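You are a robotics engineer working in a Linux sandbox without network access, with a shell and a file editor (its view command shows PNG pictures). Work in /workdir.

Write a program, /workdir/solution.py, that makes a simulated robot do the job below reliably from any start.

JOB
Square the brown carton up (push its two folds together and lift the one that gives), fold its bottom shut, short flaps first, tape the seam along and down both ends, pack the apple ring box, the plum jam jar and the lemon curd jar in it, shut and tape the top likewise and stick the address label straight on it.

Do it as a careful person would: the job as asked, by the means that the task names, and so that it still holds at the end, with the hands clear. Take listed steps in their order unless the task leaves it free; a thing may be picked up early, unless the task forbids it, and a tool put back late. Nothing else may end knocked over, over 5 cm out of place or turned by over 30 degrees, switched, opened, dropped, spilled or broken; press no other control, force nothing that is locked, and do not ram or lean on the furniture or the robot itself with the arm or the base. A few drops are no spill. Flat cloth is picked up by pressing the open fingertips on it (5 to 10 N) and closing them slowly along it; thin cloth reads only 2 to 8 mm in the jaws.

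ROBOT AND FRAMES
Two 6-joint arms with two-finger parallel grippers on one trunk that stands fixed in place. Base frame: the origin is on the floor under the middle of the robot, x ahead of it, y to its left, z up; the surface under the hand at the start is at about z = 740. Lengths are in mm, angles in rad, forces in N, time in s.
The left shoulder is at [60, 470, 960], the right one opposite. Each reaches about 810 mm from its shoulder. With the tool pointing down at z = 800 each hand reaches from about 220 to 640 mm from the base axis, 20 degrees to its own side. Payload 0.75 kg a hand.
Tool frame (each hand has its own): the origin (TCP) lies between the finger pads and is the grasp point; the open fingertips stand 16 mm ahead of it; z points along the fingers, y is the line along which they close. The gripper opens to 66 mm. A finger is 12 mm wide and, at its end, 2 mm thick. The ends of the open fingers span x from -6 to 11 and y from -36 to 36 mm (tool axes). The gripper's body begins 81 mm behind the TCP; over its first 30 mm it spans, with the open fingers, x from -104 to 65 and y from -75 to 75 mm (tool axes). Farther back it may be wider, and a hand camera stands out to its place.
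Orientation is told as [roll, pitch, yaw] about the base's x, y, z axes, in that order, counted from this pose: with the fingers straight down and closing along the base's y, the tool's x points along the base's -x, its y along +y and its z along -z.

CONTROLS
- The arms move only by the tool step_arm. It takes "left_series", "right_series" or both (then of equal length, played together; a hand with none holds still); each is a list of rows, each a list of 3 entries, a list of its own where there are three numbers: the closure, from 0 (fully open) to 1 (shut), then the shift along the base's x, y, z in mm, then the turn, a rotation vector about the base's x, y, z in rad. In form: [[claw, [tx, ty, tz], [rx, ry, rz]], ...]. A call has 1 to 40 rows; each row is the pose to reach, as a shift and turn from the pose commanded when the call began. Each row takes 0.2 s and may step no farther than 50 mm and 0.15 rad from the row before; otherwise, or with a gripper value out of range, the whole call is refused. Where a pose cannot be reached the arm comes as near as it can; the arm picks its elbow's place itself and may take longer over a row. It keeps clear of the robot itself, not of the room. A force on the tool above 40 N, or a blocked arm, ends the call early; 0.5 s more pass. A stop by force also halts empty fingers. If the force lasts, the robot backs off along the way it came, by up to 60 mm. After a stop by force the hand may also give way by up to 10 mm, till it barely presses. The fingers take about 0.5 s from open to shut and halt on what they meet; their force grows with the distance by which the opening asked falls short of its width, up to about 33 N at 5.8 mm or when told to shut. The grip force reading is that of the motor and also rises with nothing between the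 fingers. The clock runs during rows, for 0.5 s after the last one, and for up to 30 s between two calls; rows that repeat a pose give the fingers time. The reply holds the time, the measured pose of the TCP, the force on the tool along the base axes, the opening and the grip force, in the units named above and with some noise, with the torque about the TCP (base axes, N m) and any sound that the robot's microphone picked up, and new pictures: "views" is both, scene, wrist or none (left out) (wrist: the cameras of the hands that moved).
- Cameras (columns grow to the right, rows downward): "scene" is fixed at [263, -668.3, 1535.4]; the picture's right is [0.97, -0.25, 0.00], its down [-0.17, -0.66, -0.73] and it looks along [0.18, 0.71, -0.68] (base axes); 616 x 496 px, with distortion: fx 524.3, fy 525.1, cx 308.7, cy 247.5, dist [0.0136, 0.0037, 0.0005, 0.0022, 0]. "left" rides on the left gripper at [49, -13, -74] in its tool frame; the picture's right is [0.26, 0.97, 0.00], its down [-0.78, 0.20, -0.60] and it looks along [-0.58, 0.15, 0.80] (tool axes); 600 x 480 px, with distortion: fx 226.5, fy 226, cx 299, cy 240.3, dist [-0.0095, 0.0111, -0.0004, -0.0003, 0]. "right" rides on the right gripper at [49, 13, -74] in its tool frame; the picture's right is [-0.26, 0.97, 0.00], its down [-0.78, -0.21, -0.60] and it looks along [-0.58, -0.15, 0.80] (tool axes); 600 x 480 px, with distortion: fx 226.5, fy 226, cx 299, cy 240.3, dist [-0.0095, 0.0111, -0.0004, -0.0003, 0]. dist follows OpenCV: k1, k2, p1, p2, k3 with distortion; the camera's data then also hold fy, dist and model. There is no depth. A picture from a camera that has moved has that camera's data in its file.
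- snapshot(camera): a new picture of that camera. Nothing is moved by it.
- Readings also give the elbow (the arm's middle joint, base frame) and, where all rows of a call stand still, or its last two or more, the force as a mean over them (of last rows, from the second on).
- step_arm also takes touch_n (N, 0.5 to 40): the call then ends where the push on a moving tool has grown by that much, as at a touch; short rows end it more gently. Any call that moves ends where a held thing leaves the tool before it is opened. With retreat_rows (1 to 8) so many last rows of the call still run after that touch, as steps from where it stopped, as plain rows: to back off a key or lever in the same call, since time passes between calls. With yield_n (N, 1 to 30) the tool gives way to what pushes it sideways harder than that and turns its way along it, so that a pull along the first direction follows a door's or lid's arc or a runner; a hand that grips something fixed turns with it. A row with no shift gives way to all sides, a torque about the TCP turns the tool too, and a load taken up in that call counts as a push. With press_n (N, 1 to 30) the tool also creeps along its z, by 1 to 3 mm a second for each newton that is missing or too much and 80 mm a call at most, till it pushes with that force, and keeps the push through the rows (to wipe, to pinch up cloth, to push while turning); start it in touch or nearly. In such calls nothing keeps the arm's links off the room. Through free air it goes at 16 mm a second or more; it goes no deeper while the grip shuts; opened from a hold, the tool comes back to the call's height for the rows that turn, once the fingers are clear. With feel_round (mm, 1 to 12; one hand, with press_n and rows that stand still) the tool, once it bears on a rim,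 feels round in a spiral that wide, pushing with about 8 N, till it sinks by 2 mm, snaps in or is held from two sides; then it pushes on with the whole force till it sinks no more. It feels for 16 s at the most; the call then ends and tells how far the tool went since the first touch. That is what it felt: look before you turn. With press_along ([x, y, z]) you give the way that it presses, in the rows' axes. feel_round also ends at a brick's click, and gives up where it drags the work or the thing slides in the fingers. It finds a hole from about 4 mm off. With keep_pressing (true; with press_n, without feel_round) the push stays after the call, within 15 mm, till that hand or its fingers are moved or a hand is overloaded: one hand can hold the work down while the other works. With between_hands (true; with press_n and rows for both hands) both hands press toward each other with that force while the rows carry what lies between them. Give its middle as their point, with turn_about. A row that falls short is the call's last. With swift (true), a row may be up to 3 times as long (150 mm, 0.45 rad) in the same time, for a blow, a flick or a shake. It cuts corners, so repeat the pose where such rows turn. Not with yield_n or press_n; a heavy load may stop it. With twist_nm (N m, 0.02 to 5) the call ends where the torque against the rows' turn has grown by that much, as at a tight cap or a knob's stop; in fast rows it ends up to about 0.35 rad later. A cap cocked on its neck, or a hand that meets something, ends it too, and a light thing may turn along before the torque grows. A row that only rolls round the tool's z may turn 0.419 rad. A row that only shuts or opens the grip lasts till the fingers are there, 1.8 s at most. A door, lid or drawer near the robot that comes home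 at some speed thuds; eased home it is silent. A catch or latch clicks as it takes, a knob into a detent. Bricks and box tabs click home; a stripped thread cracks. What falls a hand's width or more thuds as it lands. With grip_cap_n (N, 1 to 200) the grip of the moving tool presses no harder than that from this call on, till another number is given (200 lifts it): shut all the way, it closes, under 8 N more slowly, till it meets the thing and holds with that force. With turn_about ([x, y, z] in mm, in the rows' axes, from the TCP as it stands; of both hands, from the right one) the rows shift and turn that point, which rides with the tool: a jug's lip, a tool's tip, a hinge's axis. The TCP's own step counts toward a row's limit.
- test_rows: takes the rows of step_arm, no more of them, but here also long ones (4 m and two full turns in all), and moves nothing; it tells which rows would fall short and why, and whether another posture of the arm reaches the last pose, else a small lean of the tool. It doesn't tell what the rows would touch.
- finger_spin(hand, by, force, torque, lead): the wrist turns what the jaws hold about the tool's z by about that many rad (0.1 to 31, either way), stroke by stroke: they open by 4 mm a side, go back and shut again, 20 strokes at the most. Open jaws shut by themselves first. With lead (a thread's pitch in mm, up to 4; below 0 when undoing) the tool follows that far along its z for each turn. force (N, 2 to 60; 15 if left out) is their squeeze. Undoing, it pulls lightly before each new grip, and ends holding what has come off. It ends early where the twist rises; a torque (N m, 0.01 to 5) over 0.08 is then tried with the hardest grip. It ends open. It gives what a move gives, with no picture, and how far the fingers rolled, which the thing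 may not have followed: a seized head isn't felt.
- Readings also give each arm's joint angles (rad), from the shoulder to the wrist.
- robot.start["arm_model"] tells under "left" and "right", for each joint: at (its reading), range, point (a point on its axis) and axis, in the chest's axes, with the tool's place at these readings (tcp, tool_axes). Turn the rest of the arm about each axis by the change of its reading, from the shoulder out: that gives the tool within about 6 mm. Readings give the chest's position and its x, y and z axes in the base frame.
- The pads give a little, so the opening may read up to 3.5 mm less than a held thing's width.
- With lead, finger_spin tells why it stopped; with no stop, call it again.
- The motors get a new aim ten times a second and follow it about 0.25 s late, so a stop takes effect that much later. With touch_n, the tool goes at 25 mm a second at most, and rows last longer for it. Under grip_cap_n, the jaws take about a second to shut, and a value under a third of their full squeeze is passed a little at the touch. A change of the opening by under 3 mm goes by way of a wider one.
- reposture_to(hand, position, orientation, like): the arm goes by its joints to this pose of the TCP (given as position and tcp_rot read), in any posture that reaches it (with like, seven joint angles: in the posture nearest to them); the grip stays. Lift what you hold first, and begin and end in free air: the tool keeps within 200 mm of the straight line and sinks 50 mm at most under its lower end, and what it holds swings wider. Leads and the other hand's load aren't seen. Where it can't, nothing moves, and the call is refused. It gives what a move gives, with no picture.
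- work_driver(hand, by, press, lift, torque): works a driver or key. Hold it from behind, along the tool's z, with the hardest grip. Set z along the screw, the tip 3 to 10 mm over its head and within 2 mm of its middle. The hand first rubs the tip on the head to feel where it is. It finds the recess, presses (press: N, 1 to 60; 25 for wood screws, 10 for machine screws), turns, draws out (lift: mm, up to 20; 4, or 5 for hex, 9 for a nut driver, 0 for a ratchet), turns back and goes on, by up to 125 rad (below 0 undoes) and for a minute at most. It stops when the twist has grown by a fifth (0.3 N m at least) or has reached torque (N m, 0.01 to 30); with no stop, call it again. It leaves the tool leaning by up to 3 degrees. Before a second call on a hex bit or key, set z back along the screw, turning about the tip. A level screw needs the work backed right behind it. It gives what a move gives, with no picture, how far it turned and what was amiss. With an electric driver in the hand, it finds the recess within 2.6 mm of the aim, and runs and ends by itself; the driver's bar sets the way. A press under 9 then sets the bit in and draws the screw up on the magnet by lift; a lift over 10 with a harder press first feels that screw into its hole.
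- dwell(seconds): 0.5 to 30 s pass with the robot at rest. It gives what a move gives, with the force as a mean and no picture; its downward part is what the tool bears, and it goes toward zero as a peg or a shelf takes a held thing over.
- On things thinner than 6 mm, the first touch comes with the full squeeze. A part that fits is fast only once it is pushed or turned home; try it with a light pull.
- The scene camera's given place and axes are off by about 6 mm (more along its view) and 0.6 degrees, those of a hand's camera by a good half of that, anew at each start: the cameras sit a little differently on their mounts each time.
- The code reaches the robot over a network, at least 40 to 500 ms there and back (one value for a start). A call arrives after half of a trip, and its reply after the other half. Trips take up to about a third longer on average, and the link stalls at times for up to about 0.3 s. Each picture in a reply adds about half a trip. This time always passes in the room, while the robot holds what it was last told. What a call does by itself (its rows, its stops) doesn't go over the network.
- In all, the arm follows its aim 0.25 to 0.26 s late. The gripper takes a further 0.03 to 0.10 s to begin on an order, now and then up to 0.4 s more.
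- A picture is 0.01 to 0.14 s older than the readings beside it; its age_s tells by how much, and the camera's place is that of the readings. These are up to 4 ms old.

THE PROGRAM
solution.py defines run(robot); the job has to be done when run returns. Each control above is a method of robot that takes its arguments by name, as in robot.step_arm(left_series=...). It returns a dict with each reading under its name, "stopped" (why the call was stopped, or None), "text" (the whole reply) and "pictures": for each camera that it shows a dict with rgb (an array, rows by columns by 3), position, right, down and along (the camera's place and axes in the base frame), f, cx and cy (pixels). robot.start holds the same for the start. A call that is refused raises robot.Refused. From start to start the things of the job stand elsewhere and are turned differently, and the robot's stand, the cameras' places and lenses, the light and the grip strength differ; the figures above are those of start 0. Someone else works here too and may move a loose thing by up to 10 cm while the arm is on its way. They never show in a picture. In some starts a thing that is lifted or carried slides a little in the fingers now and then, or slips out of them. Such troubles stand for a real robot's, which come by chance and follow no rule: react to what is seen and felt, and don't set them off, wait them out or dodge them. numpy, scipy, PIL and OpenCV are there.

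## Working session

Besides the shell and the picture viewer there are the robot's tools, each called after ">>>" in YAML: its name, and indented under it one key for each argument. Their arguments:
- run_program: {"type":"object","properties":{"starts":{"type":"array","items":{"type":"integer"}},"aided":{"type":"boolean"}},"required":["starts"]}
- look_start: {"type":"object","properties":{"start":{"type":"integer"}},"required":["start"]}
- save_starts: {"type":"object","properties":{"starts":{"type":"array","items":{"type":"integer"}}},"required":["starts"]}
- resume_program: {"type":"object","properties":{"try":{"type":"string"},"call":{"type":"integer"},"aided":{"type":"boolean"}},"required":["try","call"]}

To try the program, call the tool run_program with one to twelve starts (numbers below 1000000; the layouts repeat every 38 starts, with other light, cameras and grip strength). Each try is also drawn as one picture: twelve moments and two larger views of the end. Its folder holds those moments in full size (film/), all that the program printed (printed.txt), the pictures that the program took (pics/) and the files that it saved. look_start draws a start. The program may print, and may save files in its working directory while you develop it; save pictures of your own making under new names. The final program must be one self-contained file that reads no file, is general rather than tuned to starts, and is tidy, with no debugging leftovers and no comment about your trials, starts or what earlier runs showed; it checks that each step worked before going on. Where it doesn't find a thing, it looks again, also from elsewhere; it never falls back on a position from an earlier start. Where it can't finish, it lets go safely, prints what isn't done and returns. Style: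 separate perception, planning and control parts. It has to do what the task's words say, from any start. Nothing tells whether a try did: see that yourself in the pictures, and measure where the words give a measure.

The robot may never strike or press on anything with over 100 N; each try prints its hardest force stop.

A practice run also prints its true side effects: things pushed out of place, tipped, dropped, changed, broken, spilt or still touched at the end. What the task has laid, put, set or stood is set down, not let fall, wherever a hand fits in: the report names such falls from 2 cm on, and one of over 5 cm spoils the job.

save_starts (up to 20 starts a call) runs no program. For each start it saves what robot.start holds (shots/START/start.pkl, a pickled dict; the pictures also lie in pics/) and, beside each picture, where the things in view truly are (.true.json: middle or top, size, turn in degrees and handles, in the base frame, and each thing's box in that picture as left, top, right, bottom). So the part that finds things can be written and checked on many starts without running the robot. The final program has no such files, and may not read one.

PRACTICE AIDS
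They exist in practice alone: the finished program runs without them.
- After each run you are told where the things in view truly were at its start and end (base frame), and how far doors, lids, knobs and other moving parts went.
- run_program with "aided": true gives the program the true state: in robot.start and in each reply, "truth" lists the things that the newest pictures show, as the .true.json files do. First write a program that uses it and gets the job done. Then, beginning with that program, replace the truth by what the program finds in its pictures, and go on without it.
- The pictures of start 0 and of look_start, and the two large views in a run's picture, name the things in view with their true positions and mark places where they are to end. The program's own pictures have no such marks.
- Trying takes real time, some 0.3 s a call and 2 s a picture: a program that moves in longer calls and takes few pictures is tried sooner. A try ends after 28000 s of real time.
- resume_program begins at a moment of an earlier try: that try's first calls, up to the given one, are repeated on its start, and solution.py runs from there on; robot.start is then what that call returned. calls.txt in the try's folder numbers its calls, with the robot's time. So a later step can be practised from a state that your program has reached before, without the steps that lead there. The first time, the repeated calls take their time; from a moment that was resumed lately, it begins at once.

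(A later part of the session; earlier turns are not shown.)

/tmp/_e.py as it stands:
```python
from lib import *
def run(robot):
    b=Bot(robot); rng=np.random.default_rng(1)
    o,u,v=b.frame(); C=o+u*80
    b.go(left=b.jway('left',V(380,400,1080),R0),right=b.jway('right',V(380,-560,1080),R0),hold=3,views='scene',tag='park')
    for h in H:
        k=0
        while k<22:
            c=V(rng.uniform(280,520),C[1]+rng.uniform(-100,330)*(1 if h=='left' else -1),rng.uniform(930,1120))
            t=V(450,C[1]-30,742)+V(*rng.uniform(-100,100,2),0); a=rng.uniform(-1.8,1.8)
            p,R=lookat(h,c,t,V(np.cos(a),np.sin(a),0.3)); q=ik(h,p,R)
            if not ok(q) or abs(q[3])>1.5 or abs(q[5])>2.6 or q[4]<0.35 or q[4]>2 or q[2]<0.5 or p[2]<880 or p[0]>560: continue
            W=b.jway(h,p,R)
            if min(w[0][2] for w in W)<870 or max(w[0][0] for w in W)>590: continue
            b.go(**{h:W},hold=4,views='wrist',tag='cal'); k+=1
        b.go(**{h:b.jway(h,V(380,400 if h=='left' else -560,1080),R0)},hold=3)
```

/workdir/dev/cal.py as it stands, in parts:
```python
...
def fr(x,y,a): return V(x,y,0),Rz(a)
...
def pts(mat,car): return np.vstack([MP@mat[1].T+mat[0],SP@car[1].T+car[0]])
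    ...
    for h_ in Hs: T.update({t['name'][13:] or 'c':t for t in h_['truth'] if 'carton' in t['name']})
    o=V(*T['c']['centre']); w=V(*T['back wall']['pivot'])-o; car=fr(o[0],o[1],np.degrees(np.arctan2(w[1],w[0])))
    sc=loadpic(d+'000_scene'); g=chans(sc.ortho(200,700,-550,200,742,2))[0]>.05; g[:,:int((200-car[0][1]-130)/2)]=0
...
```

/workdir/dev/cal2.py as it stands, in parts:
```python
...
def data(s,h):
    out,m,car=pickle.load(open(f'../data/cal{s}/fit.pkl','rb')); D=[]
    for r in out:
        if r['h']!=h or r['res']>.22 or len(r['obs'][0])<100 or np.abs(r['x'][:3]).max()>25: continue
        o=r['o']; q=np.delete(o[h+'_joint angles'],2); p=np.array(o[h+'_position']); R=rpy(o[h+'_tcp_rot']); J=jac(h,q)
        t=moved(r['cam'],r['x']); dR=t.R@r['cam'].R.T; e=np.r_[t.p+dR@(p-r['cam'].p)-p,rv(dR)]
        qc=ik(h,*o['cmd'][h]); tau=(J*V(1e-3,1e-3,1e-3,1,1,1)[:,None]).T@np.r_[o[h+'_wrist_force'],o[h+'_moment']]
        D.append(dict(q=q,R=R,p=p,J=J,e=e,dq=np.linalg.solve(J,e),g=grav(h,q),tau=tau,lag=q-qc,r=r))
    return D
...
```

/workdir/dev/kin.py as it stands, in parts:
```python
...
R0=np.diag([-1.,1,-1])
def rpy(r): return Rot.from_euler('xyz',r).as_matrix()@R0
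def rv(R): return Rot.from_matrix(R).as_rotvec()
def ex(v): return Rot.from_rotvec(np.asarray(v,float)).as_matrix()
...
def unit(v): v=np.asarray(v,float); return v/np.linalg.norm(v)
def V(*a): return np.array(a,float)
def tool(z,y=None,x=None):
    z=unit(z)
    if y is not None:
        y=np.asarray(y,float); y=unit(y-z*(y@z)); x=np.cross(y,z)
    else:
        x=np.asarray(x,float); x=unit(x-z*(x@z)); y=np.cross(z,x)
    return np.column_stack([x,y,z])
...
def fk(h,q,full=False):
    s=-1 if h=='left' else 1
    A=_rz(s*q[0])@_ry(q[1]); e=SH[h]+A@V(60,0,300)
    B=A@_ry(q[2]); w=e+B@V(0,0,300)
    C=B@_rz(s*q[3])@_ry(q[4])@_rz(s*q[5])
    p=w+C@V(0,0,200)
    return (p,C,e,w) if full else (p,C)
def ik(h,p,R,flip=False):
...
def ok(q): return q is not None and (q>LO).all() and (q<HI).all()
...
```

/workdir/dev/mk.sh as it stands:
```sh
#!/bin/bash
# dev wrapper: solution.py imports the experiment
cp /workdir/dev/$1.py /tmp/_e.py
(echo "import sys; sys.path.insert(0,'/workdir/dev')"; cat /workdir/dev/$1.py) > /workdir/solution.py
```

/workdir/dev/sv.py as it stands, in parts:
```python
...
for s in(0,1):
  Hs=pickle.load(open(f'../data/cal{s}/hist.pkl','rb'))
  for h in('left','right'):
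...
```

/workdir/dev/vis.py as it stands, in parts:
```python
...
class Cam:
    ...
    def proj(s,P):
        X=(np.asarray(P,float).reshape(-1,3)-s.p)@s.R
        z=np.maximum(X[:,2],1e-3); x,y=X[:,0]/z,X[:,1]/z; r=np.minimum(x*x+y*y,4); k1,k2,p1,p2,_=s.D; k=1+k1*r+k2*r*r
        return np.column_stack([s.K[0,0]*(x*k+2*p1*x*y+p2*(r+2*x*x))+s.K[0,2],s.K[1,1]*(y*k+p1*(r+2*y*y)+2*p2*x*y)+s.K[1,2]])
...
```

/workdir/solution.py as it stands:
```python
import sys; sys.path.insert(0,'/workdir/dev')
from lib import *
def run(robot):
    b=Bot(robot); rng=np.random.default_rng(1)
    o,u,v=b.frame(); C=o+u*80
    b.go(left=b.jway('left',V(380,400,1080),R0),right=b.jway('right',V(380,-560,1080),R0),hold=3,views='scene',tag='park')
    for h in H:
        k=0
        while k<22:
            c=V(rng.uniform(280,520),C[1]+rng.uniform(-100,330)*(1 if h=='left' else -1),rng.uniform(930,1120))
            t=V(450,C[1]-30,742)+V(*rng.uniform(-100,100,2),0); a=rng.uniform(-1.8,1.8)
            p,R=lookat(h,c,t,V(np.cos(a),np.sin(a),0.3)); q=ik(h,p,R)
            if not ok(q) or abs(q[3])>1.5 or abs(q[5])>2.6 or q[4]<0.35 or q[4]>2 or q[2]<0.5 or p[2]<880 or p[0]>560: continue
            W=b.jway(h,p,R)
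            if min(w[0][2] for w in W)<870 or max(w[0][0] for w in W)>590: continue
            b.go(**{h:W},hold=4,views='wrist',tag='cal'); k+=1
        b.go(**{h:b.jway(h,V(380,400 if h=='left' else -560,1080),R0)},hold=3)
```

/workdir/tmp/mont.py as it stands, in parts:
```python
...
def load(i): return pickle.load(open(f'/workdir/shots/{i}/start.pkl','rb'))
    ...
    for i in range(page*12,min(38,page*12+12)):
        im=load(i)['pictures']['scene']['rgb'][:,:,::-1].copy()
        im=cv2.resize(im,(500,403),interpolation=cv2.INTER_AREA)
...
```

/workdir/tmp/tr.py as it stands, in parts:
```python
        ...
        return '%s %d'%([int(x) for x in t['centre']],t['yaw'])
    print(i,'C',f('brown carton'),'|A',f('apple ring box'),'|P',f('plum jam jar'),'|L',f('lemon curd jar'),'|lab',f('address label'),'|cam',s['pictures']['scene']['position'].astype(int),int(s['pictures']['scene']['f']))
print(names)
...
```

```bash
cd /workdir/dev; cat > cal4.py <<'E'
from cal2 import *
out,m,car=pickle.load(open('../data/cal0/fit.pkl','rb')); P=pts(fr(*m),car); CAL={}
for h in('left','right'):
    D=data(0,h); sg=np.r_[1,.6,.6,2.5,2.5,2.5,5,5,5,2.5,2.5,2.5,.35,.35,.35]
    def res(x):
        o=[]
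        for d in D:
            p0,R0_=fk(h,d['q']); p1,R1=fk(h,d['q']+np.radians(x[:6])); p=d['p']+p1-p0+x[6:9]; R=R1@R0_.T@d['R']
            c=copy.copy(d['r']['cam']); cp=(c.p-d['p'])@d['R']+x[9:12]; c.R=R@ex(np.radians(x[12:]))@d['R'].T@c.R; c.p=p+R@cp
            i,uv,n=d['r']['obs']; o.append(((c.proj(P[i])-uv)*n).sum(1)*.5)
        return np.r_[np.concatenate(o),x/sg]
    r=least_squares(res,np.zeros(15),loss='soft_l1',f_scale=.3); print(h,r.x,np.median(abs(r.fun))*2); CAL[h]=r.x
    print(np.mean([fk(h,d['q'])[0]-d['p'] for d in D],0),np.std([fk(h,d['q'])[0]-d['p'] for d in D],0))
pickle.dump(CAL,open('cal_start0.pkl','wb'))
E
python3 cal4.py
cat > lib.py <<'E'
import sys,json,pickle,os,time,cv2,re
from kin import *
np.set_printoptions(precision=1,suppress=True,linewidth=200)
H=('left','right'); Z=V(0,0,1); X=V(1,0,0); Y=V(0,1,0)
BAND=np.radians(V(.08,.66,.40,.18,.2,.15)); SOFT=np.radians(V(.75,.17,.12,.7,.6,2.0))
def tip(p,R,*g): return (np.asarray(p,float)-R[:,2]*16,R)+g
def grav(h,q,load=None):
    def U(q):
        p,R,e,w=fk(h,q,True); u=0.8*(.67*e)[2]+0.32*(e+.35*(w-e))[2]+0.41*(e+.85*(w-e))[2]+0.115*(w+R[:,2]*45)[2]+0.6*(w+R@V(-12,0,105))[2]
        return 9.81e-3*(u+(load[0]*(p+R@load[1])[2] if load else 0))
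    u=U(q); return -np.array([(U(q+d)-u)/1e-5 for d in np.eye(6)*1e-5])
def iknear(h,p,R,q0):
    c=[q for q in(ik(h,p,R),ik(h,p,R,True)) if q is not None]
    return min(c,key=lambda q:np.abs(q-q0).sum()) if c else None
class Bot:
    def __init__(s,robot,cal='/workdir/dev/cal_start0.pkl',state=None):
        s.r=robot; s.o=robot.start; s.n=0; s.cal=pickle.load(open(cal,'rb'))
        s.g={h:float(np.clip(1-s.o[h+'_finger_gap']/66,0,1)) for h in H}; s.load={h:None for h in H}
        s.dir={h:np.zeros(6) for h in H}; s.qd={h:s.q(h) for h in H}
        s.c={h:fk(h,s.q(h)-SOFT*grav(h,s.q(h))) for h in H}
        s.f=open('log.txt','w'); s.T={}; s.hist=[]; s.t0=time.time(); s.mem={}
        if s.o['time']>0:
            import glob
            for f in sorted(glob.glob('/workdir/runs/*/state.pkl'))[::-1]:
                st=pickle.load(open(f,'rb')); k=[k for k in st if abs(k[0]-s.o['time'])<.051 and np.abs(V(*k[1:])-np.r_[s.o['left_position'],s.o['right_position']]).max()<.6]
                if k: s.c,s.g,s.dir,s.qd,s.load,s.n,s.T,s.mem=pickle.loads(st[k[0]]); s.log('state from',f,s.n); break
            else: s.log('NO STATE')
        s.st={}; s.take(s.o)
    def log(s,*a): print(*a,file=s.f,flush=True)
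    def keep(s):
        s.st[(s.o['time'],*s.o['left_position'],*s.o['right_position'])]=pickle.dumps((s.c,s.g,s.dir,s.qd,s.load,s.n,s.T,s.mem)); pickle.dump(s.st,open('state.pkl','wb'))
    def take(s,o):
        s.o=o
        for t in o.get('truth') or []: s.T[t['name'].replace('brown carton ','')]=t
        s.hist.append({k:v for k,v in o.items() if k not in('pictures',)}|{'n':s.n,'cams':{c:{k:v for k,v in p.items() if k!='rgb'} for c,p in (o.get('pictures') or {}).items()},'cmd':dict(s.c),'true':{h:s.pose(h) for h in H}})
        pickle.dump(s.hist,open('hist.pkl','wb')); s.keep()
    def q(s,h): return iknear(h,np.array(s.o[h+'_position'],float),rpy(s.o[h+'_tcp_rot']),np.delete(s.o[h+'_joint angles'],2))
    def true(s,h,q): p,R=fk(h,q+np.radians(s.cal[h][:6])); return p+s.cal[h][6:9],R
    def joints(s,h,p,R,near):
        q=iknear(h,p-s.cal[h][6:9],R,near); return None if q is None else q-np.radians(s.cal[h][:6])
    def pose(s,h): return s.true(h,s.q(h))
    def aim(s,h): return s.true(h,s.qd[h])
    def force(s,h): return np.array(s.o[h+'_wrist_force'])
    def rows(s,h,way,step,turn):
        q=s.qd[h]; p,R=s.aim(h); g=s.g[h]; out=[]
        for w in way:
            if isinstance(w,np.ndarray):
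                n=1
                while True:
                    P=[fk(h,q+(w-q)*i/n) for i in range(n+1)]
                    if all(np.linalg.norm(a[0]-e[0])<step and np.linalg.norm(rv(a[1]@e[1].T))<turn for a,e in zip(P,P[1:])): break
                    n+=1
                out+=[(q+(w-q)*(i+1)/n,g) for i in range(n)]; q=w; p,R=s.true(h,q); continue
            p1=p if w[0] is None else np.asarray(w[0],float); R1=R if len(w)<2 or w[1] is None else w[1]; g1=g if len(w)<3 else w[2]
            d=p1-p; v=rv(R1@R.T); n=max(1,int(np.ceil(max(np.linalg.norm(d)/step,np.linalg.norm(v)/turn)-1e-6)))
            for i in range(n):
                q1=s.joints(h,p+d*(i+1)/n,ex(v*(i+1)/n)@R,q)
                if not ok(q1): raise RuntimeError('unreach %s %s %s'%(h,p+d*(i+1)/n,q1))
                q=q1; out.append((q,g1))
            p,R,g=p1,R1,g1
        return out
    def J(s,h,p,R,flip=False):
        q=ik(h,np.asarray(p,float)-s.cal[h][6:9],R,flip)
        if not ok(q): raise RuntimeError('unreach J %s %s %s'%(h,p,q))
        return q-np.radians(s.cal[h][:6])
    def go(s,left=None,right=None,step=30,turn=0.1,hold=1,views=None,tag=None,**kw):
        W={h:(w if isinstance(w,list) else [w]) for h,w in(('left',left),('right',right)) if w is not None}
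        Rw={h:s.rows(h,w,step,turn) for h,w in W.items()}
        n=max(map(len,Rw.values()))+hold; C={}
        for h in Rw:
            Rw[h]+=[Rw[h][-1]]*(n-len(Rw[h])); d=s.dir[h]; q0=s.qd[h]; C[h]=[]
            for q,g in Rw[h]:
                d=np.clip(d+(q-q0)/np.radians(.12),-1,1); q0=q
                C[h].append((fk(h,q+BAND*d-SOFT*grav(h,q,s.load[h])),g,q,d))
        for k in range(0,n,40):
            a={h+'_series':[[float(g),[float(x) for x in p-s.c[h][0]],[float(x) for x in rv(R@s.c[h][1].T)]] for (p,R),g,_,_ in C[h][k:k+40]] for h in Rw}
            if views and k+40>=n: a['views']=views
            s.o=o=s.r.step_arm(**a,**kw); s.n+=1
            m=re.search(r'row (\d+)',o['stopped'] or ''); i=int(m.group(1))-1 if m else -1
            for h in Rw: s.c[h],s.g[h],s.qd[h],s.dir[h]=C[h][k:k+40][i]
            if o['stopped']:
                s.log('   STOP #%d'%s.n,o['stopped'][:130])
                for h in Rw: s.lost(h)
            elif 'press_n' in kw or 'yield_n' in kw:
                for h in Rw: s.lost(h)
            s.take(o)
            if o['stopped']: break
        s.say(tag,Rw)
        return s.o
    def lost(s,h):
        s.qd[h]=q=s.q(h); s.c[h]=fk(h,q)
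    def sync(s,h):
        q=s.q(h); c=fk(h,q-SOFT*grav(h,q,s.load[h]))
        o=s.r.reposture_to(hand=h,position=[float(x) for x in c[0]],orientation=[float(x) for x in Rot.from_matrix(c[1]@R0).as_euler('xyz')],like=[float(x) for x in np.insert(q,2,0)])
        s.n+=1; s.c[h]=c; s.qd[h]=q; s.dir[h]=np.zeros(6); s.take(o)
    def say(s,tag,hs=H):
        if tag is None: return
        for h in hs:
            p,R=s.pose(h); a=s.aim(h); s.log('#%d %s'%(s.n,tag),h[0],p,'e',p-a[0],np.degrees(rv(R@a[1].T)).round(0).astype(int),'F',s.force(h).round(0).astype(int),'gap',s.o[h+'_finger_gap'])
        ex_=[l for l in s.o['text'].split('\n') if not l.startswith(('left','right','time','chest','pictures','truth','stop'))]
        if ex_: s.log('   txt',' | '.join(ex_)[:300])
    def snap(s,cam):
        o=s.r.snapshot(camera=cam); s.n+=1; s.take({**s.o,**o}); return o
    def wait(s,t): o=s.r.dwell(seconds=t); s.n+=1; s.take(o)
    def frame(s):
        o=np.array(s.T['brown carton']['centre']); u=np.array(s.T['right wall']['pivot'])-o; u=unit(V(u[0],u[1],0)); return o,u,V(-u[1],u[0],0)
    def carton(s,tag=''):
        T=s.T; c=T.get('brown carton',{}); cur={t['name'][13:] for t in s.o.get('truth') or []}
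        s.log('   ',tag,'C',[int(x) for x in c.get('centre')],int(c.get('yaw')),c.get('tilt'),' '.join('%s%s%.0f'%(''.join(w[0] for w in k.split()[:-1])+('W' if 'wall' in k else ''),'=' if k in cur else '~',t['now']) for k,t in sorted(T.items()) if 'now' in t and k!='back wall' and (abs(t['now'])>2 or 'wall' in k)))
    def thing(s,n):
        t=s.T.get(n,{}); s.log('    ',n,t.get('centre'),t.get('yaw'),t.get('tilt'),t.get('size'),t.get('handles'))
E
cat > e2.py <<'E'
from lib import *
def run(robot):
    b=Bot(robot); b.carton()
    b.sync('left'); b.sync('right'); b.say('sync')
    o,u,v=b.frame(); o[2]=742
    def RL(t): t=np.radians(t); return tool(u*np.sin(t)-Z*np.cos(t),y=v)
    def RR(t): t=np.radians(t); return tool(-u*np.sin(t)-Z*np.cos(t),y=-v)
    L=o-u*105; Rf=o+u*265
    b.go(left=[tip(L-u*14+Z*150,RL(15),.4)],right=[tip(Rf+u*14+Z*150,RR(25),.4)],hold=3,tag='up')
    b.go(left=tip(L-u*14+Z*25,RL(15)),right=tip(Rf+u*14+Z*25,RR(25)),hold=2,tag='pre')
    b.go(left=tip(L-u*12+Z*3,RL(15)),right=tip(Rf+u*12+Z*5,RR(25)),step=4,tag='down')
    b.go(left=tip(L+u*0+Z*3,RL(15)),right=tip(Rf-u*10+Z*5,RR(25)),step=4,tag='in');b.carton()
    piv=o+u*105
    for a,k,sh in ((6,20,0),(15,25,0),(30,25,0),(45,22,30),(60,20,80),(75,20,90),(90,20,90)):
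        t=piv+160*(u*np.cos(np.radians(a))+Z*np.sin(np.radians(a))); d=unit(L-t)
        w=u*np.cos(np.radians(a))+Z*np.sin(np.radians(a))
        b.go(left=tip(L+u*(sh+2)+Z*5,RL(15 if a<50 else 30 if a<70 else 45)),right=tip(t-w*8+d*k+u*sh,RR(min(50,25+a*.4))),step=8,views='scene' if a in(45,90) else None,tag='a%d'%a); b.carton()
    b.go(right=(b.aim('right')[0]+u*150-Z*10,),step=8,views='scene'); b.carton()
    b.wait(10); b.carton()
E
./mk.sh e2
```

```text
left [ 0.45 -0.2   0.13 -0.47 -2.35  2.71 -5.72  2.91 -0.85 -2.34 -0.67  2.84 -0.15  0.4   0.01] 0.19537627228243476
[ 0.26 -0.3  -0.46] [0.41 0.31 0.38]
right [-0.92  0.13 -0.21  2.04  0.23 -3.3  -3.42  0.16  1.14 -1.68 -1.63 -1.64 -0.23  0.07 -0.01] 0.15500936805189058
[ 0.24  0.26 -0.38] [0.24 0.28 0.32]
```

>>> run_program:
  starts: [0]
  aided: true

```text
start 0: the program ran to its end; ended at 43 s after 15 calls; force stops 1, the hardest at 40 N; side effects: none; picture: runs/012_start0/film.png
truly, at the start (base frame, mm): brown carton middle [465.0, -14.0, 744.0], turned -89.0 degrees; apple ring box middle [408.0, 199.0, 771.0], turned 111.0 degrees; brown carton inside top [422.0, -15.0, 825.0], turned -89.0 degrees; plum jam jar middle [296.0, 109.0, 775.0], turned 28.0 degrees; lemon curd jar middle [309.0, 197.0, 775.0], turned 20.0 degrees; address label middle [569.0, 248.0, 815.0], turned -124.0 degrees; brown carton left bottom flap middle [379.0, 9.0, 750.0], turned to 0.0 degrees (shut 90.0, open 0.0); brown carton front bottom flap middle [376.0, -16.0, 744.0], turned to 0.0 degrees (shut 90.0, open 0.0); brown carton back bottom flap middle [379.0, -176.0, 753.0], turned to 0.0 degrees (shut 90.0, open 0.0); brown carton left wall middle [464.0, 11.0, 750.0], turned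 to 2.0 degrees (shut 90.0, open 0.0); brown carton right bottom flap middle [383.0, -201.0, 747.0], turned to -0.0 degrees (shut 90.0, open 0.0); brown carton back wall middle [467.0, -174.0, 753.0], turned to 178.0 degrees (shut 90.0, open 0.0); brown carton right wall middle [468.0, -199.0, 747.0], turned to 2.0 degrees (shut 90.0, open 0.0); brown carton left top flap middle [549.0, 13.0, 750.0], turned to 0.0 degrees (shut 90.0, open 0.0); brown carton front top flap middle [553.0, -12.0, 744.0], turned to 0.0 degrees (shut 90.0, open 0.0); brown carton back top flap middle [556.0, -172.0, 753.0], turned to 0.0 degrees (shut 90.0, open 0.0)
truly, at the end (base frame, mm): brown carton middle [487.0, -55.0, 744.0], turned -88.0 degrees; apple ring box middle [408.0, 199.0, 771.0], turned 111.0 degrees; brown carton inside top [445.0, -56.0, 825.0], turned -88.0 degrees; plum jam jar middle [296.0, 109.0, 775.0], turned 28.0 degrees; lemon curd jar middle [309.0, 197.0, 775.0], turned 20.0 degrees; address label middle [569.0, 248.0, 815.0], turned -124.0 degrees; brown carton left wall middle [486.0, -29.0, 750.0], turned to 2.0 degrees (shut 90.0, open 0.0); brown carton left bottom flap middle [401.0, -32.0, 750.0], turned to 0.2 degrees (shut 90.0, open 0.0); brown carton front bottom flap middle [398.0, -57.0, 744.0], turned to 0.0 degrees (shut 90.0, open 0.0); brown carton left top flap middle [571.0, -27.0, 750.0], turned to -0.0 degrees (shut 90.0, open 0.0); brown carton front top flap middle [575.0, -52.0, 744.0], turned to 0.2 degrees (shut 90.0, open 0.0); blue tape gun middle [487.0, -477.0, 769.0], turned 19.0 degrees; brown carton right wall middle [492.0, -240.0, 747.0], turned to 2.0 degrees (shut 90.0, open 0.0); brown carton back wall middle [492.0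, -214.0, 753.0], turned to 178.0 degrees (shut 90.0, open 0.0); brown carton back bottom flap middle [403.0, -217.0, 753.0], turned to 0.4 degrees (shut 90.0, open 0.0); brown carton right top flap middle [577.0, -237.0, 747.0], turned to -0.0 degrees (shut 90.0, open 0.0)
truly, parts that move: brown carton left bottom flap turns from 90 (shut) to 0 (open) degrees: 0 at the start, 0 to 0.2 on the way, 0.2 at the end; brown carton front bottom flap turns from 90 (shut) to 0 (open) degrees: 0 at the start, 0 to 0.1 on the way, 0 at the end; brown carton back bottom flap turns from 90 (shut) to 0 (open) degrees: 0 at the start, 0 to 0.4 on the way, 0.4 at the end; brown carton left wall turns from 90 (shut) to 0 (open) degrees: 2 at the start, 2 to 2 on the way, 2 at the end; brown carton right bottom flap turns from 90 (shut) to 0 (open) degrees: -0 at the start, -0.1 to -0 on the way, -0.1 at the end; brown carton back wall turns from 90 (shut) to 0 (open) degrees: 178 at the start, 178 to 178 on the way, 178 at the end; brown carton right wall turns from 90 (shut) to 0 (open) degrees: 2 at the start, 2 to 2 on the way, 2 at the end; brown carton left top flap turns from 90 (shut) to 0 (open) degrees: 0 at the start, -0.3 to 0 on the way, -0 at the end
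```

```bash
cd /workdir; R=$(tmp/L); cat $R/log.txt | cut -c1-200
```

```text
     C [465, -14, 744] -89 0 lW=2 rW=2
#2 sync l [ 291.3  195.3 1104.4] e [ 0.1 -0.   0.1] [0 0 0] F [0 0 0] gap 66.0
#2 sync r [ 283.8  -37.1 1047.8] e [ 0.   0.8 -0.9] [0 0 0] F [2 2 0] gap 66.0
#3 up l [464.5 108.7 909.6] e [ 0.7 -0.4  2.2] [0 0 0] F [-5  4 -1] gap 40.0
#3 up r [ 467.6 -300.4  907. ] e [-0.1 -0.6  0.5] [0 0 0] F [-5 -1 -1] gap 40.1
#4 pre l [464.8 108.9 785.4] e [ 1.  -0.2  2.9] [0 0 0] F [1 0 2] gap 40.0
#4 pre r [ 468.5 -300.6  781.6] e [ 0.8 -0.8  0.1] [0 0 0] F [0 0 3] gap 40.1
#5 down l [468.5 105.8 765.3] e [ 4.7 -1.4  4.8] [-1 -1  0] F [-2  3  1] gap 40.0
#5 down r [ 468.  -298.3  761.9] e [ 0.3 -0.6  0.4] [0 0 0] F [-4 -2  1] gap 40.1
#6 in l [467.5  98.3 764. ] e [3.6 3.2 3.5] [ 0 -1  0] F [-6  6  4] gap 40.3
#6 in r [ 471.8 -287.3  761.9] e [  4.3 -11.6   0.4] [ 0  0 -1] F [-3 -5  1] gap 40.1
     C [466, -13, 744] -89 0 lW=2 rW=2
#7 a6 l [471.3 101.1 765.7] e [7.3 8.  3.2] [ 0 -1  0] F [-4  9  4] gap 40.3
#7 a6 r [ 473.4 -277.   769. ] e [  6.1 -19.5  -2.2] [-1  0 -1] F [ 0 -7 -4] gap 40.1
     C [468, -2, 745] -90 1 lW=2 rW=2
#8 a15 l [471.7 101.2 765.9] e [7.7 8.1 3.4] [ 0 -1  1] F [-4  6  5] gap 40.0
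#8 a15 r [ 472.4 -264.9  789.3] e [  5.2 -15.7  -2.9] [ 0  0 -1] F [ 6 -4 -5] gap 40.1
     C [469, 9, 749] -90 4 lW=2 rW=2
#9 a30 l [472.6 102.2 766.5] e [8.6 9.1 4.1] [0 0 1] F [-5  9 10] gap 40.7
#9 a30 r [ 476.6 -259.8  822.8] e [  9.5 -23.9  -2.4] [-1 -1 -2] F [ 6 -8 -2] gap 40.1
     C [471, 12, 759] -89 10 lW=2 rW=2
#10 a45 l [486.6  88.5 769.4] e [22.3 25.3  6.9] [ 0 -1  2] F [-8 15 10] gap 40.6
#10 a45 r [ 476.1 -264.8  852.9] e [  8.9 -18.2  -1. ] [-1  0 -2] F [ 6 -6 -1] gap 40.2
     C [480, 2, 768] -91 15 lW=2 rW~2
   STOP #11 stopped in row 7 (left hand): the force on the tool passed its limit at 40 N (the readings are from after the stop); the commanded
#11 a60 l [499.2  55.5 771.6] e [0. 0. 0.] [0 0 0] F [ 3 -3 -1] gap 41.3
#11 a60 r [ 479.9 -296.6  876.7] e [0. 0. 0.] [0 0 0] F [-1  0 -1] gap 40.2
     C [492, -35, 757] -91 8 lW=2 rW~2
#12 a75 l [469.    7.2 774.3] e [ 4.2 -3.1 16. ] [-1 -1  0] F [0 0 2] gap 40.1
#12 a75 r [ 470.8 -241.9  896.2] e [3.7 1.6 7.6] [ 0 -1  0] F [ 1  0 -3] gap 40.2
     C [487, -55, 744] -88 0 lW=2 rW~2
#13 a90 l [468.2   7.6 773.3] e [ 3.5 -2.7 15. ] [-1 -1  0] F [-1  1  1] gap 40.1
#13 a90 r [ 469.8 -203.5  900.8] e [3.  1.8 8.7] [ 1 -1  0] F [-4 -1  1] gap 40.2
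     C [487, -55, 744] -88 0 lW=2 rW=2
     C [487, -55, 744] -88 0 lW=2 rW~2
     C [487, -55, 744] -88 0 lW=2 rW~2
```

```bash
cd /workdir/dev; cat > je.py <<'E'
from lib import *
np.set_printoptions(precision=2)
R=sys.argv[1]; h=sys.argv[2]; Hs=pickle.load(open(R+'/hist.pkl','rb')); S=[pickle.loads(v) for v in pickle.load(open(R+'/state.pkl','rb')).values()]; S={s[5]:s for s in S}
for o in Hs[int(sys.argv[3]):int(sys.argv[4])]:
    s=S[o['n']]; q=iknear(h,V(*o[h+'_position']),rpy(o[h+'_tcp_rot']),np.delete(o[h+'_joint angles'],2)); qc=iknear(h,*s[0][h],q)
    print(o['n'],'qd',np.degrees(s[3][h]).round(1),'e',np.degrees(q-s[3][h]),'dir',s[2][h].round(1),'lag',np.degrees(q-qc))
E
python3 je.py $(../tmp/L) left 1 8|sed 's/  */ /g';python3 je.py $(../tmp/L) right 1 7|sed 's/  */ /g'
```

```text
1 qd [49.3 0.7 80.6 -0. 99.5 49.3] e [ 0.02 -0.02 0.01 -0.09 -0.06 0.01] dir [0. 0. 0. 0. 0. 0.] lag [ 0.02 0.78 0.42 -0.05 -0.04 0.01]
2 qd [49.3 0.7 80.6 -0. 99.5 49.3] e [ 0.04 -0.04 0.02 -0.09 -0.06 0.02] dir [0. 0. 0. 0. 0. 0.] lag [ 0.04 0.76 0.44 -0.05 -0.04 0.02]
3 qd [ 36.9 35.5 67.8 13.2 70.3 -58.7] e [-0.05 -0.17 -0.08 0.13 -0.06 -0.2 ] dir [-1. 1. -1. 1. 1. -1.] lag [ 0.03 0.5 0.74 -0.19 -0.2 -0.05]
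4 qd [ 36.9 45.6 74.9 15.6 53.6 -63.5] e [-0.1 -0.27 -0.05 0.19 0.11 0.02] dir [-1. 1. 1. 1. -1. -1.] lag [-0.02 0.45 -0.08 -0.11 0.36 0.17]
5 qd [ 37.1 48.2 74.5 16.1 51.4 -64.1] e [-0.25 -0.29 -0.32 0.36 -0.37 -0.37] dir [ 0.5 1. -1. 1. -1. -1. ] lag [-0.29 0.43 0.44 0.06 -0.12 -0.21]
6 qd [ 38.1 49.5 71.8 15.6 52.5 -62.5] e [-0.43 -0.57 0.41 -0.15 -0.32 -0.29] dir [ 1. 1. -1. -1. 1. 1.] lag [-0.51 0.18 1.18 -0.09 -0.46 -0.44]
7 qd [ 38.3 49.5 71.3 15.5 52.9 -62.1] e [-1. -0.52 0.32 -0.37 -0.12 -0.43] dir [ 1. 1. -1. -1. 1. 1.] lag [-1.08 0.23 1.1 -0.31 -0.26 -0.58]
1 qd [ 62.5 28.6 51.2 -0.1 101.1 62.2] e [-0.02 -0.01 -0.01 -0.16 0.06 0.01] dir [0. 0. 0. 0. 0. 0.] lag [-0.02 1.22 0.41 -0.11 0.07 0.01]
2 qd [ 62.5 28.6 51.2 -0.2 101.2 62.2] e [ 0. -0.04 0.25 0.11 -0.4 -0.04] dir [0. 0. 0. 0. 0. 0.] lag [ 0. 1.19 0.66 0.15 -0.39 -0.04]
3 qd [ 12.7 18.8 98.6 26.3 60.5 -89.2] e [-0.13 -0.1 0.09 0.16 0.05 0.12] dir [-1. 1. -1. 1. 1. -1.] lag [-0.05 0.29 0.86 -0.22 -0.16 0.27]
4 qd [ 12.7 32.9 103.6 34.2 44.3 -102. ] e [-0.15 -0.09 0.2 0.34 -0.35 -0.39] dir [-1. 1. 1. 1. -1. -1.] lag [-0.07 0.37 0.09 0.01 -0.2 -0.24]
5 qd [ 12.9 35.7 103.4 35.9 42.1 -104. ] e [-0.13 -0.06 0.07 0.21 -0.02 -0.35] dir [ 1. 1. -0.7 1. -1. -1. ] lag [-0.21 0.42 0.64 -0.12 0.13 -0.2 ]
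6 qd [ 15.8 36.3 102.1 35.9 41.5 -101.2] e [-1.47 -0.22 0.26 -0.28 -0.19 -0.41] dir [ 1. 1. -1. 0.9 -1. 1. ] lag [-1.55 0.27 0.94 -0.59 -0.03 -0.56]
```

```bash
cd /workdir; ls; ls dev data runs 2>/dev/null | head -80; cat dev/kin.py dev/lib.py
```

```text
data
dev
pics
runs
shots
solution.py
start0
tmp
data:
cal0
cal1

dev:
__pycache__
base0.py
cal.py
cal2.py
cal3.py
cal4.py
cal_start0.pkl
e1.py
e2.py
e3.py
e4.py
gv.py
je.py
kin.py
lib.py
mk.sh
sv.py
vis.py

runs:
004_start0
005_start0
006_start0
007_start0
008_start0
009_start0
010_start0
010_start1
011_start0
011_start1
012_start0
import numpy as np
from scipy.spatial.transform import Rotation as Rot
R0=np.diag([-1.,1,-1])
def rpy(r): return Rot.from_euler('xyz',r).as_matrix()@R0
def rv(R): return Rot.from_matrix(R).as_rotvec()
def ex(v): return Rot.from_rotvec(np.asarray(v,float)).as_matrix()
def Rz(a): return ex([0,0,np.radians(a)])
def Ry(a): return ex([0,np.radians(a),0])
def Rx(a): return ex([np.radians(a),0,0])
def unit(v): v=np.asarray(v,float); return v/np.linalg.norm(v)
def V(*a): return np.array(a,float)
def tool(z,y=None,x=None):
    z=unit(z)
    if y is not None:
        y=np.asarray(y,float); y=unit(y-z*(y@z)); x=np.cross(y,z)
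    else:
        x=np.asarray(x,float); x=unit(x-z*(x@z)); y=np.cross(z,x)
    return np.column_stack([x,y,z])
SH={'left':V(60,470,960),'right':V(60,-470,960)}
LO=V(-3.054,-1.815,0.035,-3.054,-1.833,-3.054); HI=V(3.054,1.222,3.107,3.054,2.199,3.054)
def _rz(a): c,s=np.cos(a),np.sin(a); return np.array([[c,-s,0],[s,c,0],[0,0,1]])
def _ry(a): c,s=np.cos(a),np.sin(a); return np.array([[c,0,s],[0,1,0],[-s,0,c]])
def fk(h,q,full=False):
    s=-1 if h=='left' else 1
    A=_rz(s*q[0])@_ry(q[1]); e=SH[h]+A@V(60,0,300)
    B=A@_ry(q[2]); w=e+B@V(0,0,300)
    C=B@_rz(s*q[3])@_ry(q[4])@_rz(s*q[5])
    p=w+C@V(0,0,200)
    return (p,C,e,w) if full else (p,C)
def ik(h,p,R,flip=False):
    s=-1 if h=='left' else 1
    w=p-R[:,2]*200-SH[h]; az=np.arctan2(w[1],w[0]); r=np.hypot(w[0],w[1]); d=np.linalg.norm(w)
    L1=np.hypot(60,300); a0=np.arctan2(60,300)
    c=(d*d-L1*L1-300*300)/(2*L1*300)
    if abs(c)>1: return None
    b=np.arccos(c); q2=b+a0
    q1=np.arctan2(r,w[2])-np.arctan2(300*np.sin(b),L1+300*np.cos(b))-a0
    M=(_rz(az)@_ry(q1+q2)).T@R
    t=np.arccos(np.clip(M[2,2],-1,1)); u=np.arctan2(M[1,2],M[0,2]); v=np.arctan2(M[2,1],-M[2,0])
    if flip: t=-t; u=u-np.sign(u)*np.pi; v=v-np.sign(v)*np.pi
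    return V(s*az,q1,q2,s*u,t,s*v)
def ok(q): return q is not None and (q>LO).all() and (q<HI).all()
CAM={'left':(V(49,-13,-74),np.column_stack([V(.26,.97,0),V(-.78,.2,-.6),V(-.58,.15,.8)])),
     'right':(V(49,13,-74),np.column_stack([V(-.26,.97,0),V(-.78,-.21,-.6),V(-.58,-.15,.8)]))}
def ortho(M): U,_,Vt=np.linalg.svd(M); return U@Vt
CAM={h:(c,ortho(M)) for h,(c,M) in CAM.items()}
def lookat(h,c,t,down):
    a=unit(np.asarray(t,float)-c); d=np.asarray(down,float); d=unit(d-a*(d@a)); r=np.cross(d,a)
    R=np.column_stack([r,d,a])@CAM[h][1].T
    return np.asarray(c,float)-R@CAM[h][0],R
import sys,json,pickle,os,time,cv2,re
from kin import *
np.set_printoptions(precision=1,suppress=True,linewidth=200)
H=('left','right'); Z=V(0,0,1); X=V(1,0,0); Y=V(0,1,0)
BAND=np.radians(V(.08,.66,.40,.18,.2,.15)); SOFT=np.radians(V(.75,.17,.12,.7,.6,2.0))
def tip(p,R,*g): return (np.asarray(p,float)-R[:,2]*16,R)+g
def grav(h,q,load=None):
    def U(q):
        p,R,e,w=fk(h,q,True); u=0.8*(.67*e)[2]+0.32*(e+.35*(w-e))[2]+0.41*(e+.85*(w-e))[2]+0.115*(w+R[:,2]*45)[2]+0.6*(w+R@V(-12,0,105))[2]
        return 9.81e-3*(u+(load[0]*(p+R@load[1])[2] if load else 0))
    u=U(q); return -np.array([(U(q+d)-u)/1e-5 for d in np.eye(6)*1e-5])
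def iknear(h,p,R,q0):
    c=[q for q in(ik(h,p,R),ik(h,p,R,True)) if q is not None]
    return min(c,key=lambda q:np.abs(q-q0).sum()) if c else None
class Bot:
    def __init__(s,robot,cal='/workdir/dev/cal_start0.pkl',state=None):
        s.r=robot; s.o=robot.start; s.n=0; s.cal=pickle.load(open(cal,'rb'))
        s.g={h:float(np.clip(1-s.o[h+'_finger_gap']/66,0,1)) for h in H}; s.load={h:None for h in H}
        s.dir={h:np.zeros(6) for h in H}; s.qd={h:s.q(h) for h in H}
        s.c={h:fk(h,s.q(h)-SOFT*grav(h,s.q(h))) for h in H}
        s.f=open('log.txt','w'); s.T={}; s.hist=[]; s.t0=time.time(); s.mem={}
        if s.o['time']>0:
            import glob
            for f in sorted(glob.glob('/workdir/runs/*/state.pkl'))[::-1]:
                st=pickle.load(open(f,'rb')); k=[k for k in st if abs(k[0]-s.o['time'])<.051 and np.abs(V(*k[1:])-np.r_[s.o['left_position'],s.o['right_position']]).max()<.6]
                if k: s.c,s.g,s.dir,s.qd,s.load,s.n,s.T,s.mem=pickle.loads(st[k[0]]); s.log('state from',f,s.n); break
            else: s.log('NO STATE')
        s.st={}; s.take(s.o)
    def log(s,*a): print(*a,file=s.f,flush=True)
    def keep(s):
        s.st[(s.o['time'],*s.o['left_position'],*s.o['right_position'])]=pickle.dumps((s.c,s.g,s.dir,s.qd,s.load,s.n,s.T,s.mem)); pickle.dump(s.st,open('state.pkl','wb'))
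    def take(s,o):
        s.o=o
        for t in o.get('truth') or []: s.T[t['name'].replace('brown carton ','')]=t
        s.hist.append({k:v for k,v in o.items() if k not in('pictures',)}|{'n':s.n,'cams':{c:{k:v for k,v in p.items() if k!='rgb'} for c,p in (o.get('pictures') or {}).items()},'cmd':dict(s.c),'true':{h:s.pose(h) for h in H}})
        pickle.dump(s.hist,open('hist.pkl','wb')); s.keep()
    def q(s,h): return iknear(h,np.array(s.o[h+'_position'],float),rpy(s.o[h+'_tcp_rot']),np.delete(s.o[h+'_joint angles'],2))
    def true(s,h,q): p,R=fk(h,q+np.radians(s.cal[h][:6])); return p+s.cal[h][6:9],R
    def joints(s,h,p,R,near):
        q=iknear(h,p-s.cal[h][6:9],R,near); return None if q is None else q-np.radians(s.cal[h][:6])
    def pose(s,h): return s.true(h,s.q(h))
    def aim(s,h): return s.true(h,s.qd[h])
    def force(s,h): return np.array(s.o[h+'_wrist_force'])
    def rows(s,h,way,step,turn):
        q=s.qd[h]; p,R=s.aim(h); g=s.g[h]; out=[]
        for w in way:
            if isinstance(w,np.ndarray):
                n=1
                while True:
                    P=[fk(h,q+(w-q)*i/n) for i in range(n+1)]
                    if all(np.linalg.norm(a[0]-e[0])<step and np.linalg.norm(rv(a[1]@e[1].T))<turn for a,e in zip(P,P[1:])): break
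                    n+=1
                out+=[(q+(w-q)*(i+1)/n,g) for i in range(n)]; q=w; p,R=s.true(h,q); continue
            p1=p if w[0] is None else np.asarray(w[0],float); R1=R if len(w)<2 or w[1] is None else w[1]; g1=g if len(w)<3 else w[2]
            d=p1-p; v=rv(R1@R.T); n=max(1,int(np.ceil(max(np.linalg.norm(d)/step,np.linalg.norm(v)/turn)-1e-6)))
            for i in range(n):
                q1=s.joints(h,p+d*(i+1)/n,ex(v*(i+1)/n)@R,q)
                if not ok(q1): raise RuntimeError('unreach %s %s %s'%(h,p+d*(i+1)/n,q1))
                q=q1; out.append((q,g1))
            p,R,g=p1,R1,g1
        return out
    def J(s,h,p,R,flip=False):
        q=ik(h,np.asarray(p,float)-s.cal[h][6:9],R,flip)
        if not ok(q): raise RuntimeError('unreach J %s %s %s'%(h,p,q))
        return q-np.radians(s.cal[h][:6])
    def go(s,left=None,right=None,step=30,turn=0.1,hold=1,views=None,tag=None,**kw):
        W={h:(w if isinstance(w,list) else [w]) for h,w in(('left',left),('right',right)) if w is not None}
        Rw={h:s.rows(h,w,step,turn) for h,w in W.items()}
        n=max(map(len,Rw.values()))+hold; C={}
        for h in Rw:
            Rw[h]+=[Rw[h][-1]]*(n-len(Rw[h])); d=s.dir[h]; q0=s.qd[h]; C[h]=[]
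            for q,g in Rw[h]:
                d=np.clip(d+(q-q0)/np.radians(.12),-1,1); q0=q
                C[h].append((fk(h,q+BAND*d-SOFT*grav(h,q,s.load[h])),g,q,d))
        for k in range(0,n,40):
            a={h+'_series':[[float(g),[float(x) for x in p-s.c[h][0]],[float(x) for x in rv(R@s.c[h][1].T)]] for (p,R),g,_,_ in C[h][k:k+40]] for h in Rw}
            if views and k+40>=n: a['views']=views
            s.o=o=s.r.step_arm(**a,**kw); s.n+=1
            m=re.search(r'row (\d+)',o['stopped'] or ''); i=int(m.group(1))-1 if m else -1
            for h in Rw: s.c[h],s.g[h],s.qd[h],s.dir[h]=C[h][k:k+40][i]
            if o['stopped']:
                s.log('   STOP #%d'%s.n,o['stopped'][:130])
                for h in Rw: s.lost(h)
            elif 'press_n' in kw or 'yield_n' in kw:
                for h in Rw: s.lost(h)
            s.take(o)
            if o['stopped']: break
        s.say(tag,Rw)
        return s.o
    def lost(s,h):
        s.qd[h]=q=s.q(h); s.c[h]=fk(h,q)
    def sync(s,h):
        q=s.q(h); c=fk(h,q-SOFT*grav(h,q,s.load[h]))
        o=s.r.reposture_to(hand=h,position=[float(x) for x in c[0]],orientation=[float(x) for x in Rot.from_matrix(c[1]@R0).as_euler('xyz')],like=[float(x) for x in np.insert(q,2,0)])
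        s.n+=1; s.c[h]=c; s.qd[h]=q; s.dir[h]=np.zeros(6); s.take(o)
    def say(s,tag,hs=H):
        if tag is None: return
        for h in hs:
            p,R=s.pose(h); a=s.aim(h); s.log('#%d %s'%(s.n,tag),h[0],p,'e',p-a[0],np.degrees(rv(R@a[1].T)).round(0).astype(int),'F',s.force(h).round(0).astype(int),'gap',s.o[h+'_finger_gap'])
        ex_=[l for l in s.o['text'].split('\n') if not l.startswith(('left','right','time','chest','pictures','truth','stop'))]
        if ex_: s.log('   txt',' | '.join(ex_)[:300])
    def snap(s,cam):
        o=s.r.snapshot(camera=cam); s.n+=1; s.take({**s.o,**o}); return o
    def wait(s,t): o=s.r.dwell(seconds=t); s.n+=1; s.take(o)
    def frame(s):
        o=np.array(s.T['brown carton']['centre']); u=np.array(s.T['right wall']['pivot'])-o; u=unit(V(u[0],u[1],0)); return o,u,V(-u[1],u[0],0)
    def carton(s,tag=''):
        T=s.T; c=T.get('brown carton',{}); cur={t['name'][13:] for t in s.o.get('truth') or []}
        s.log('   ',tag,'C',[int(x) for x in c.get('centre')],int(c.get('yaw')),c.get('tilt'),' '.join('%s%s%.0f'%(''.join(w[0] for w in k.split()[:-1])+('W' if 'wall' in k else ''),'=' if k in cur else '~',t['now']) for k,t in sorted(T.items()) if 'now' in t and k!='back wall' and (abs(t['now'])>2 or 'wall' in k)))
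    def thing(s,n):
        t=s.T.get(n,{}); s.log('    ',n,t.get('centre'),t.get('yaw'),t.get('tilt'),t.get('size'),t.get('handles'))
```

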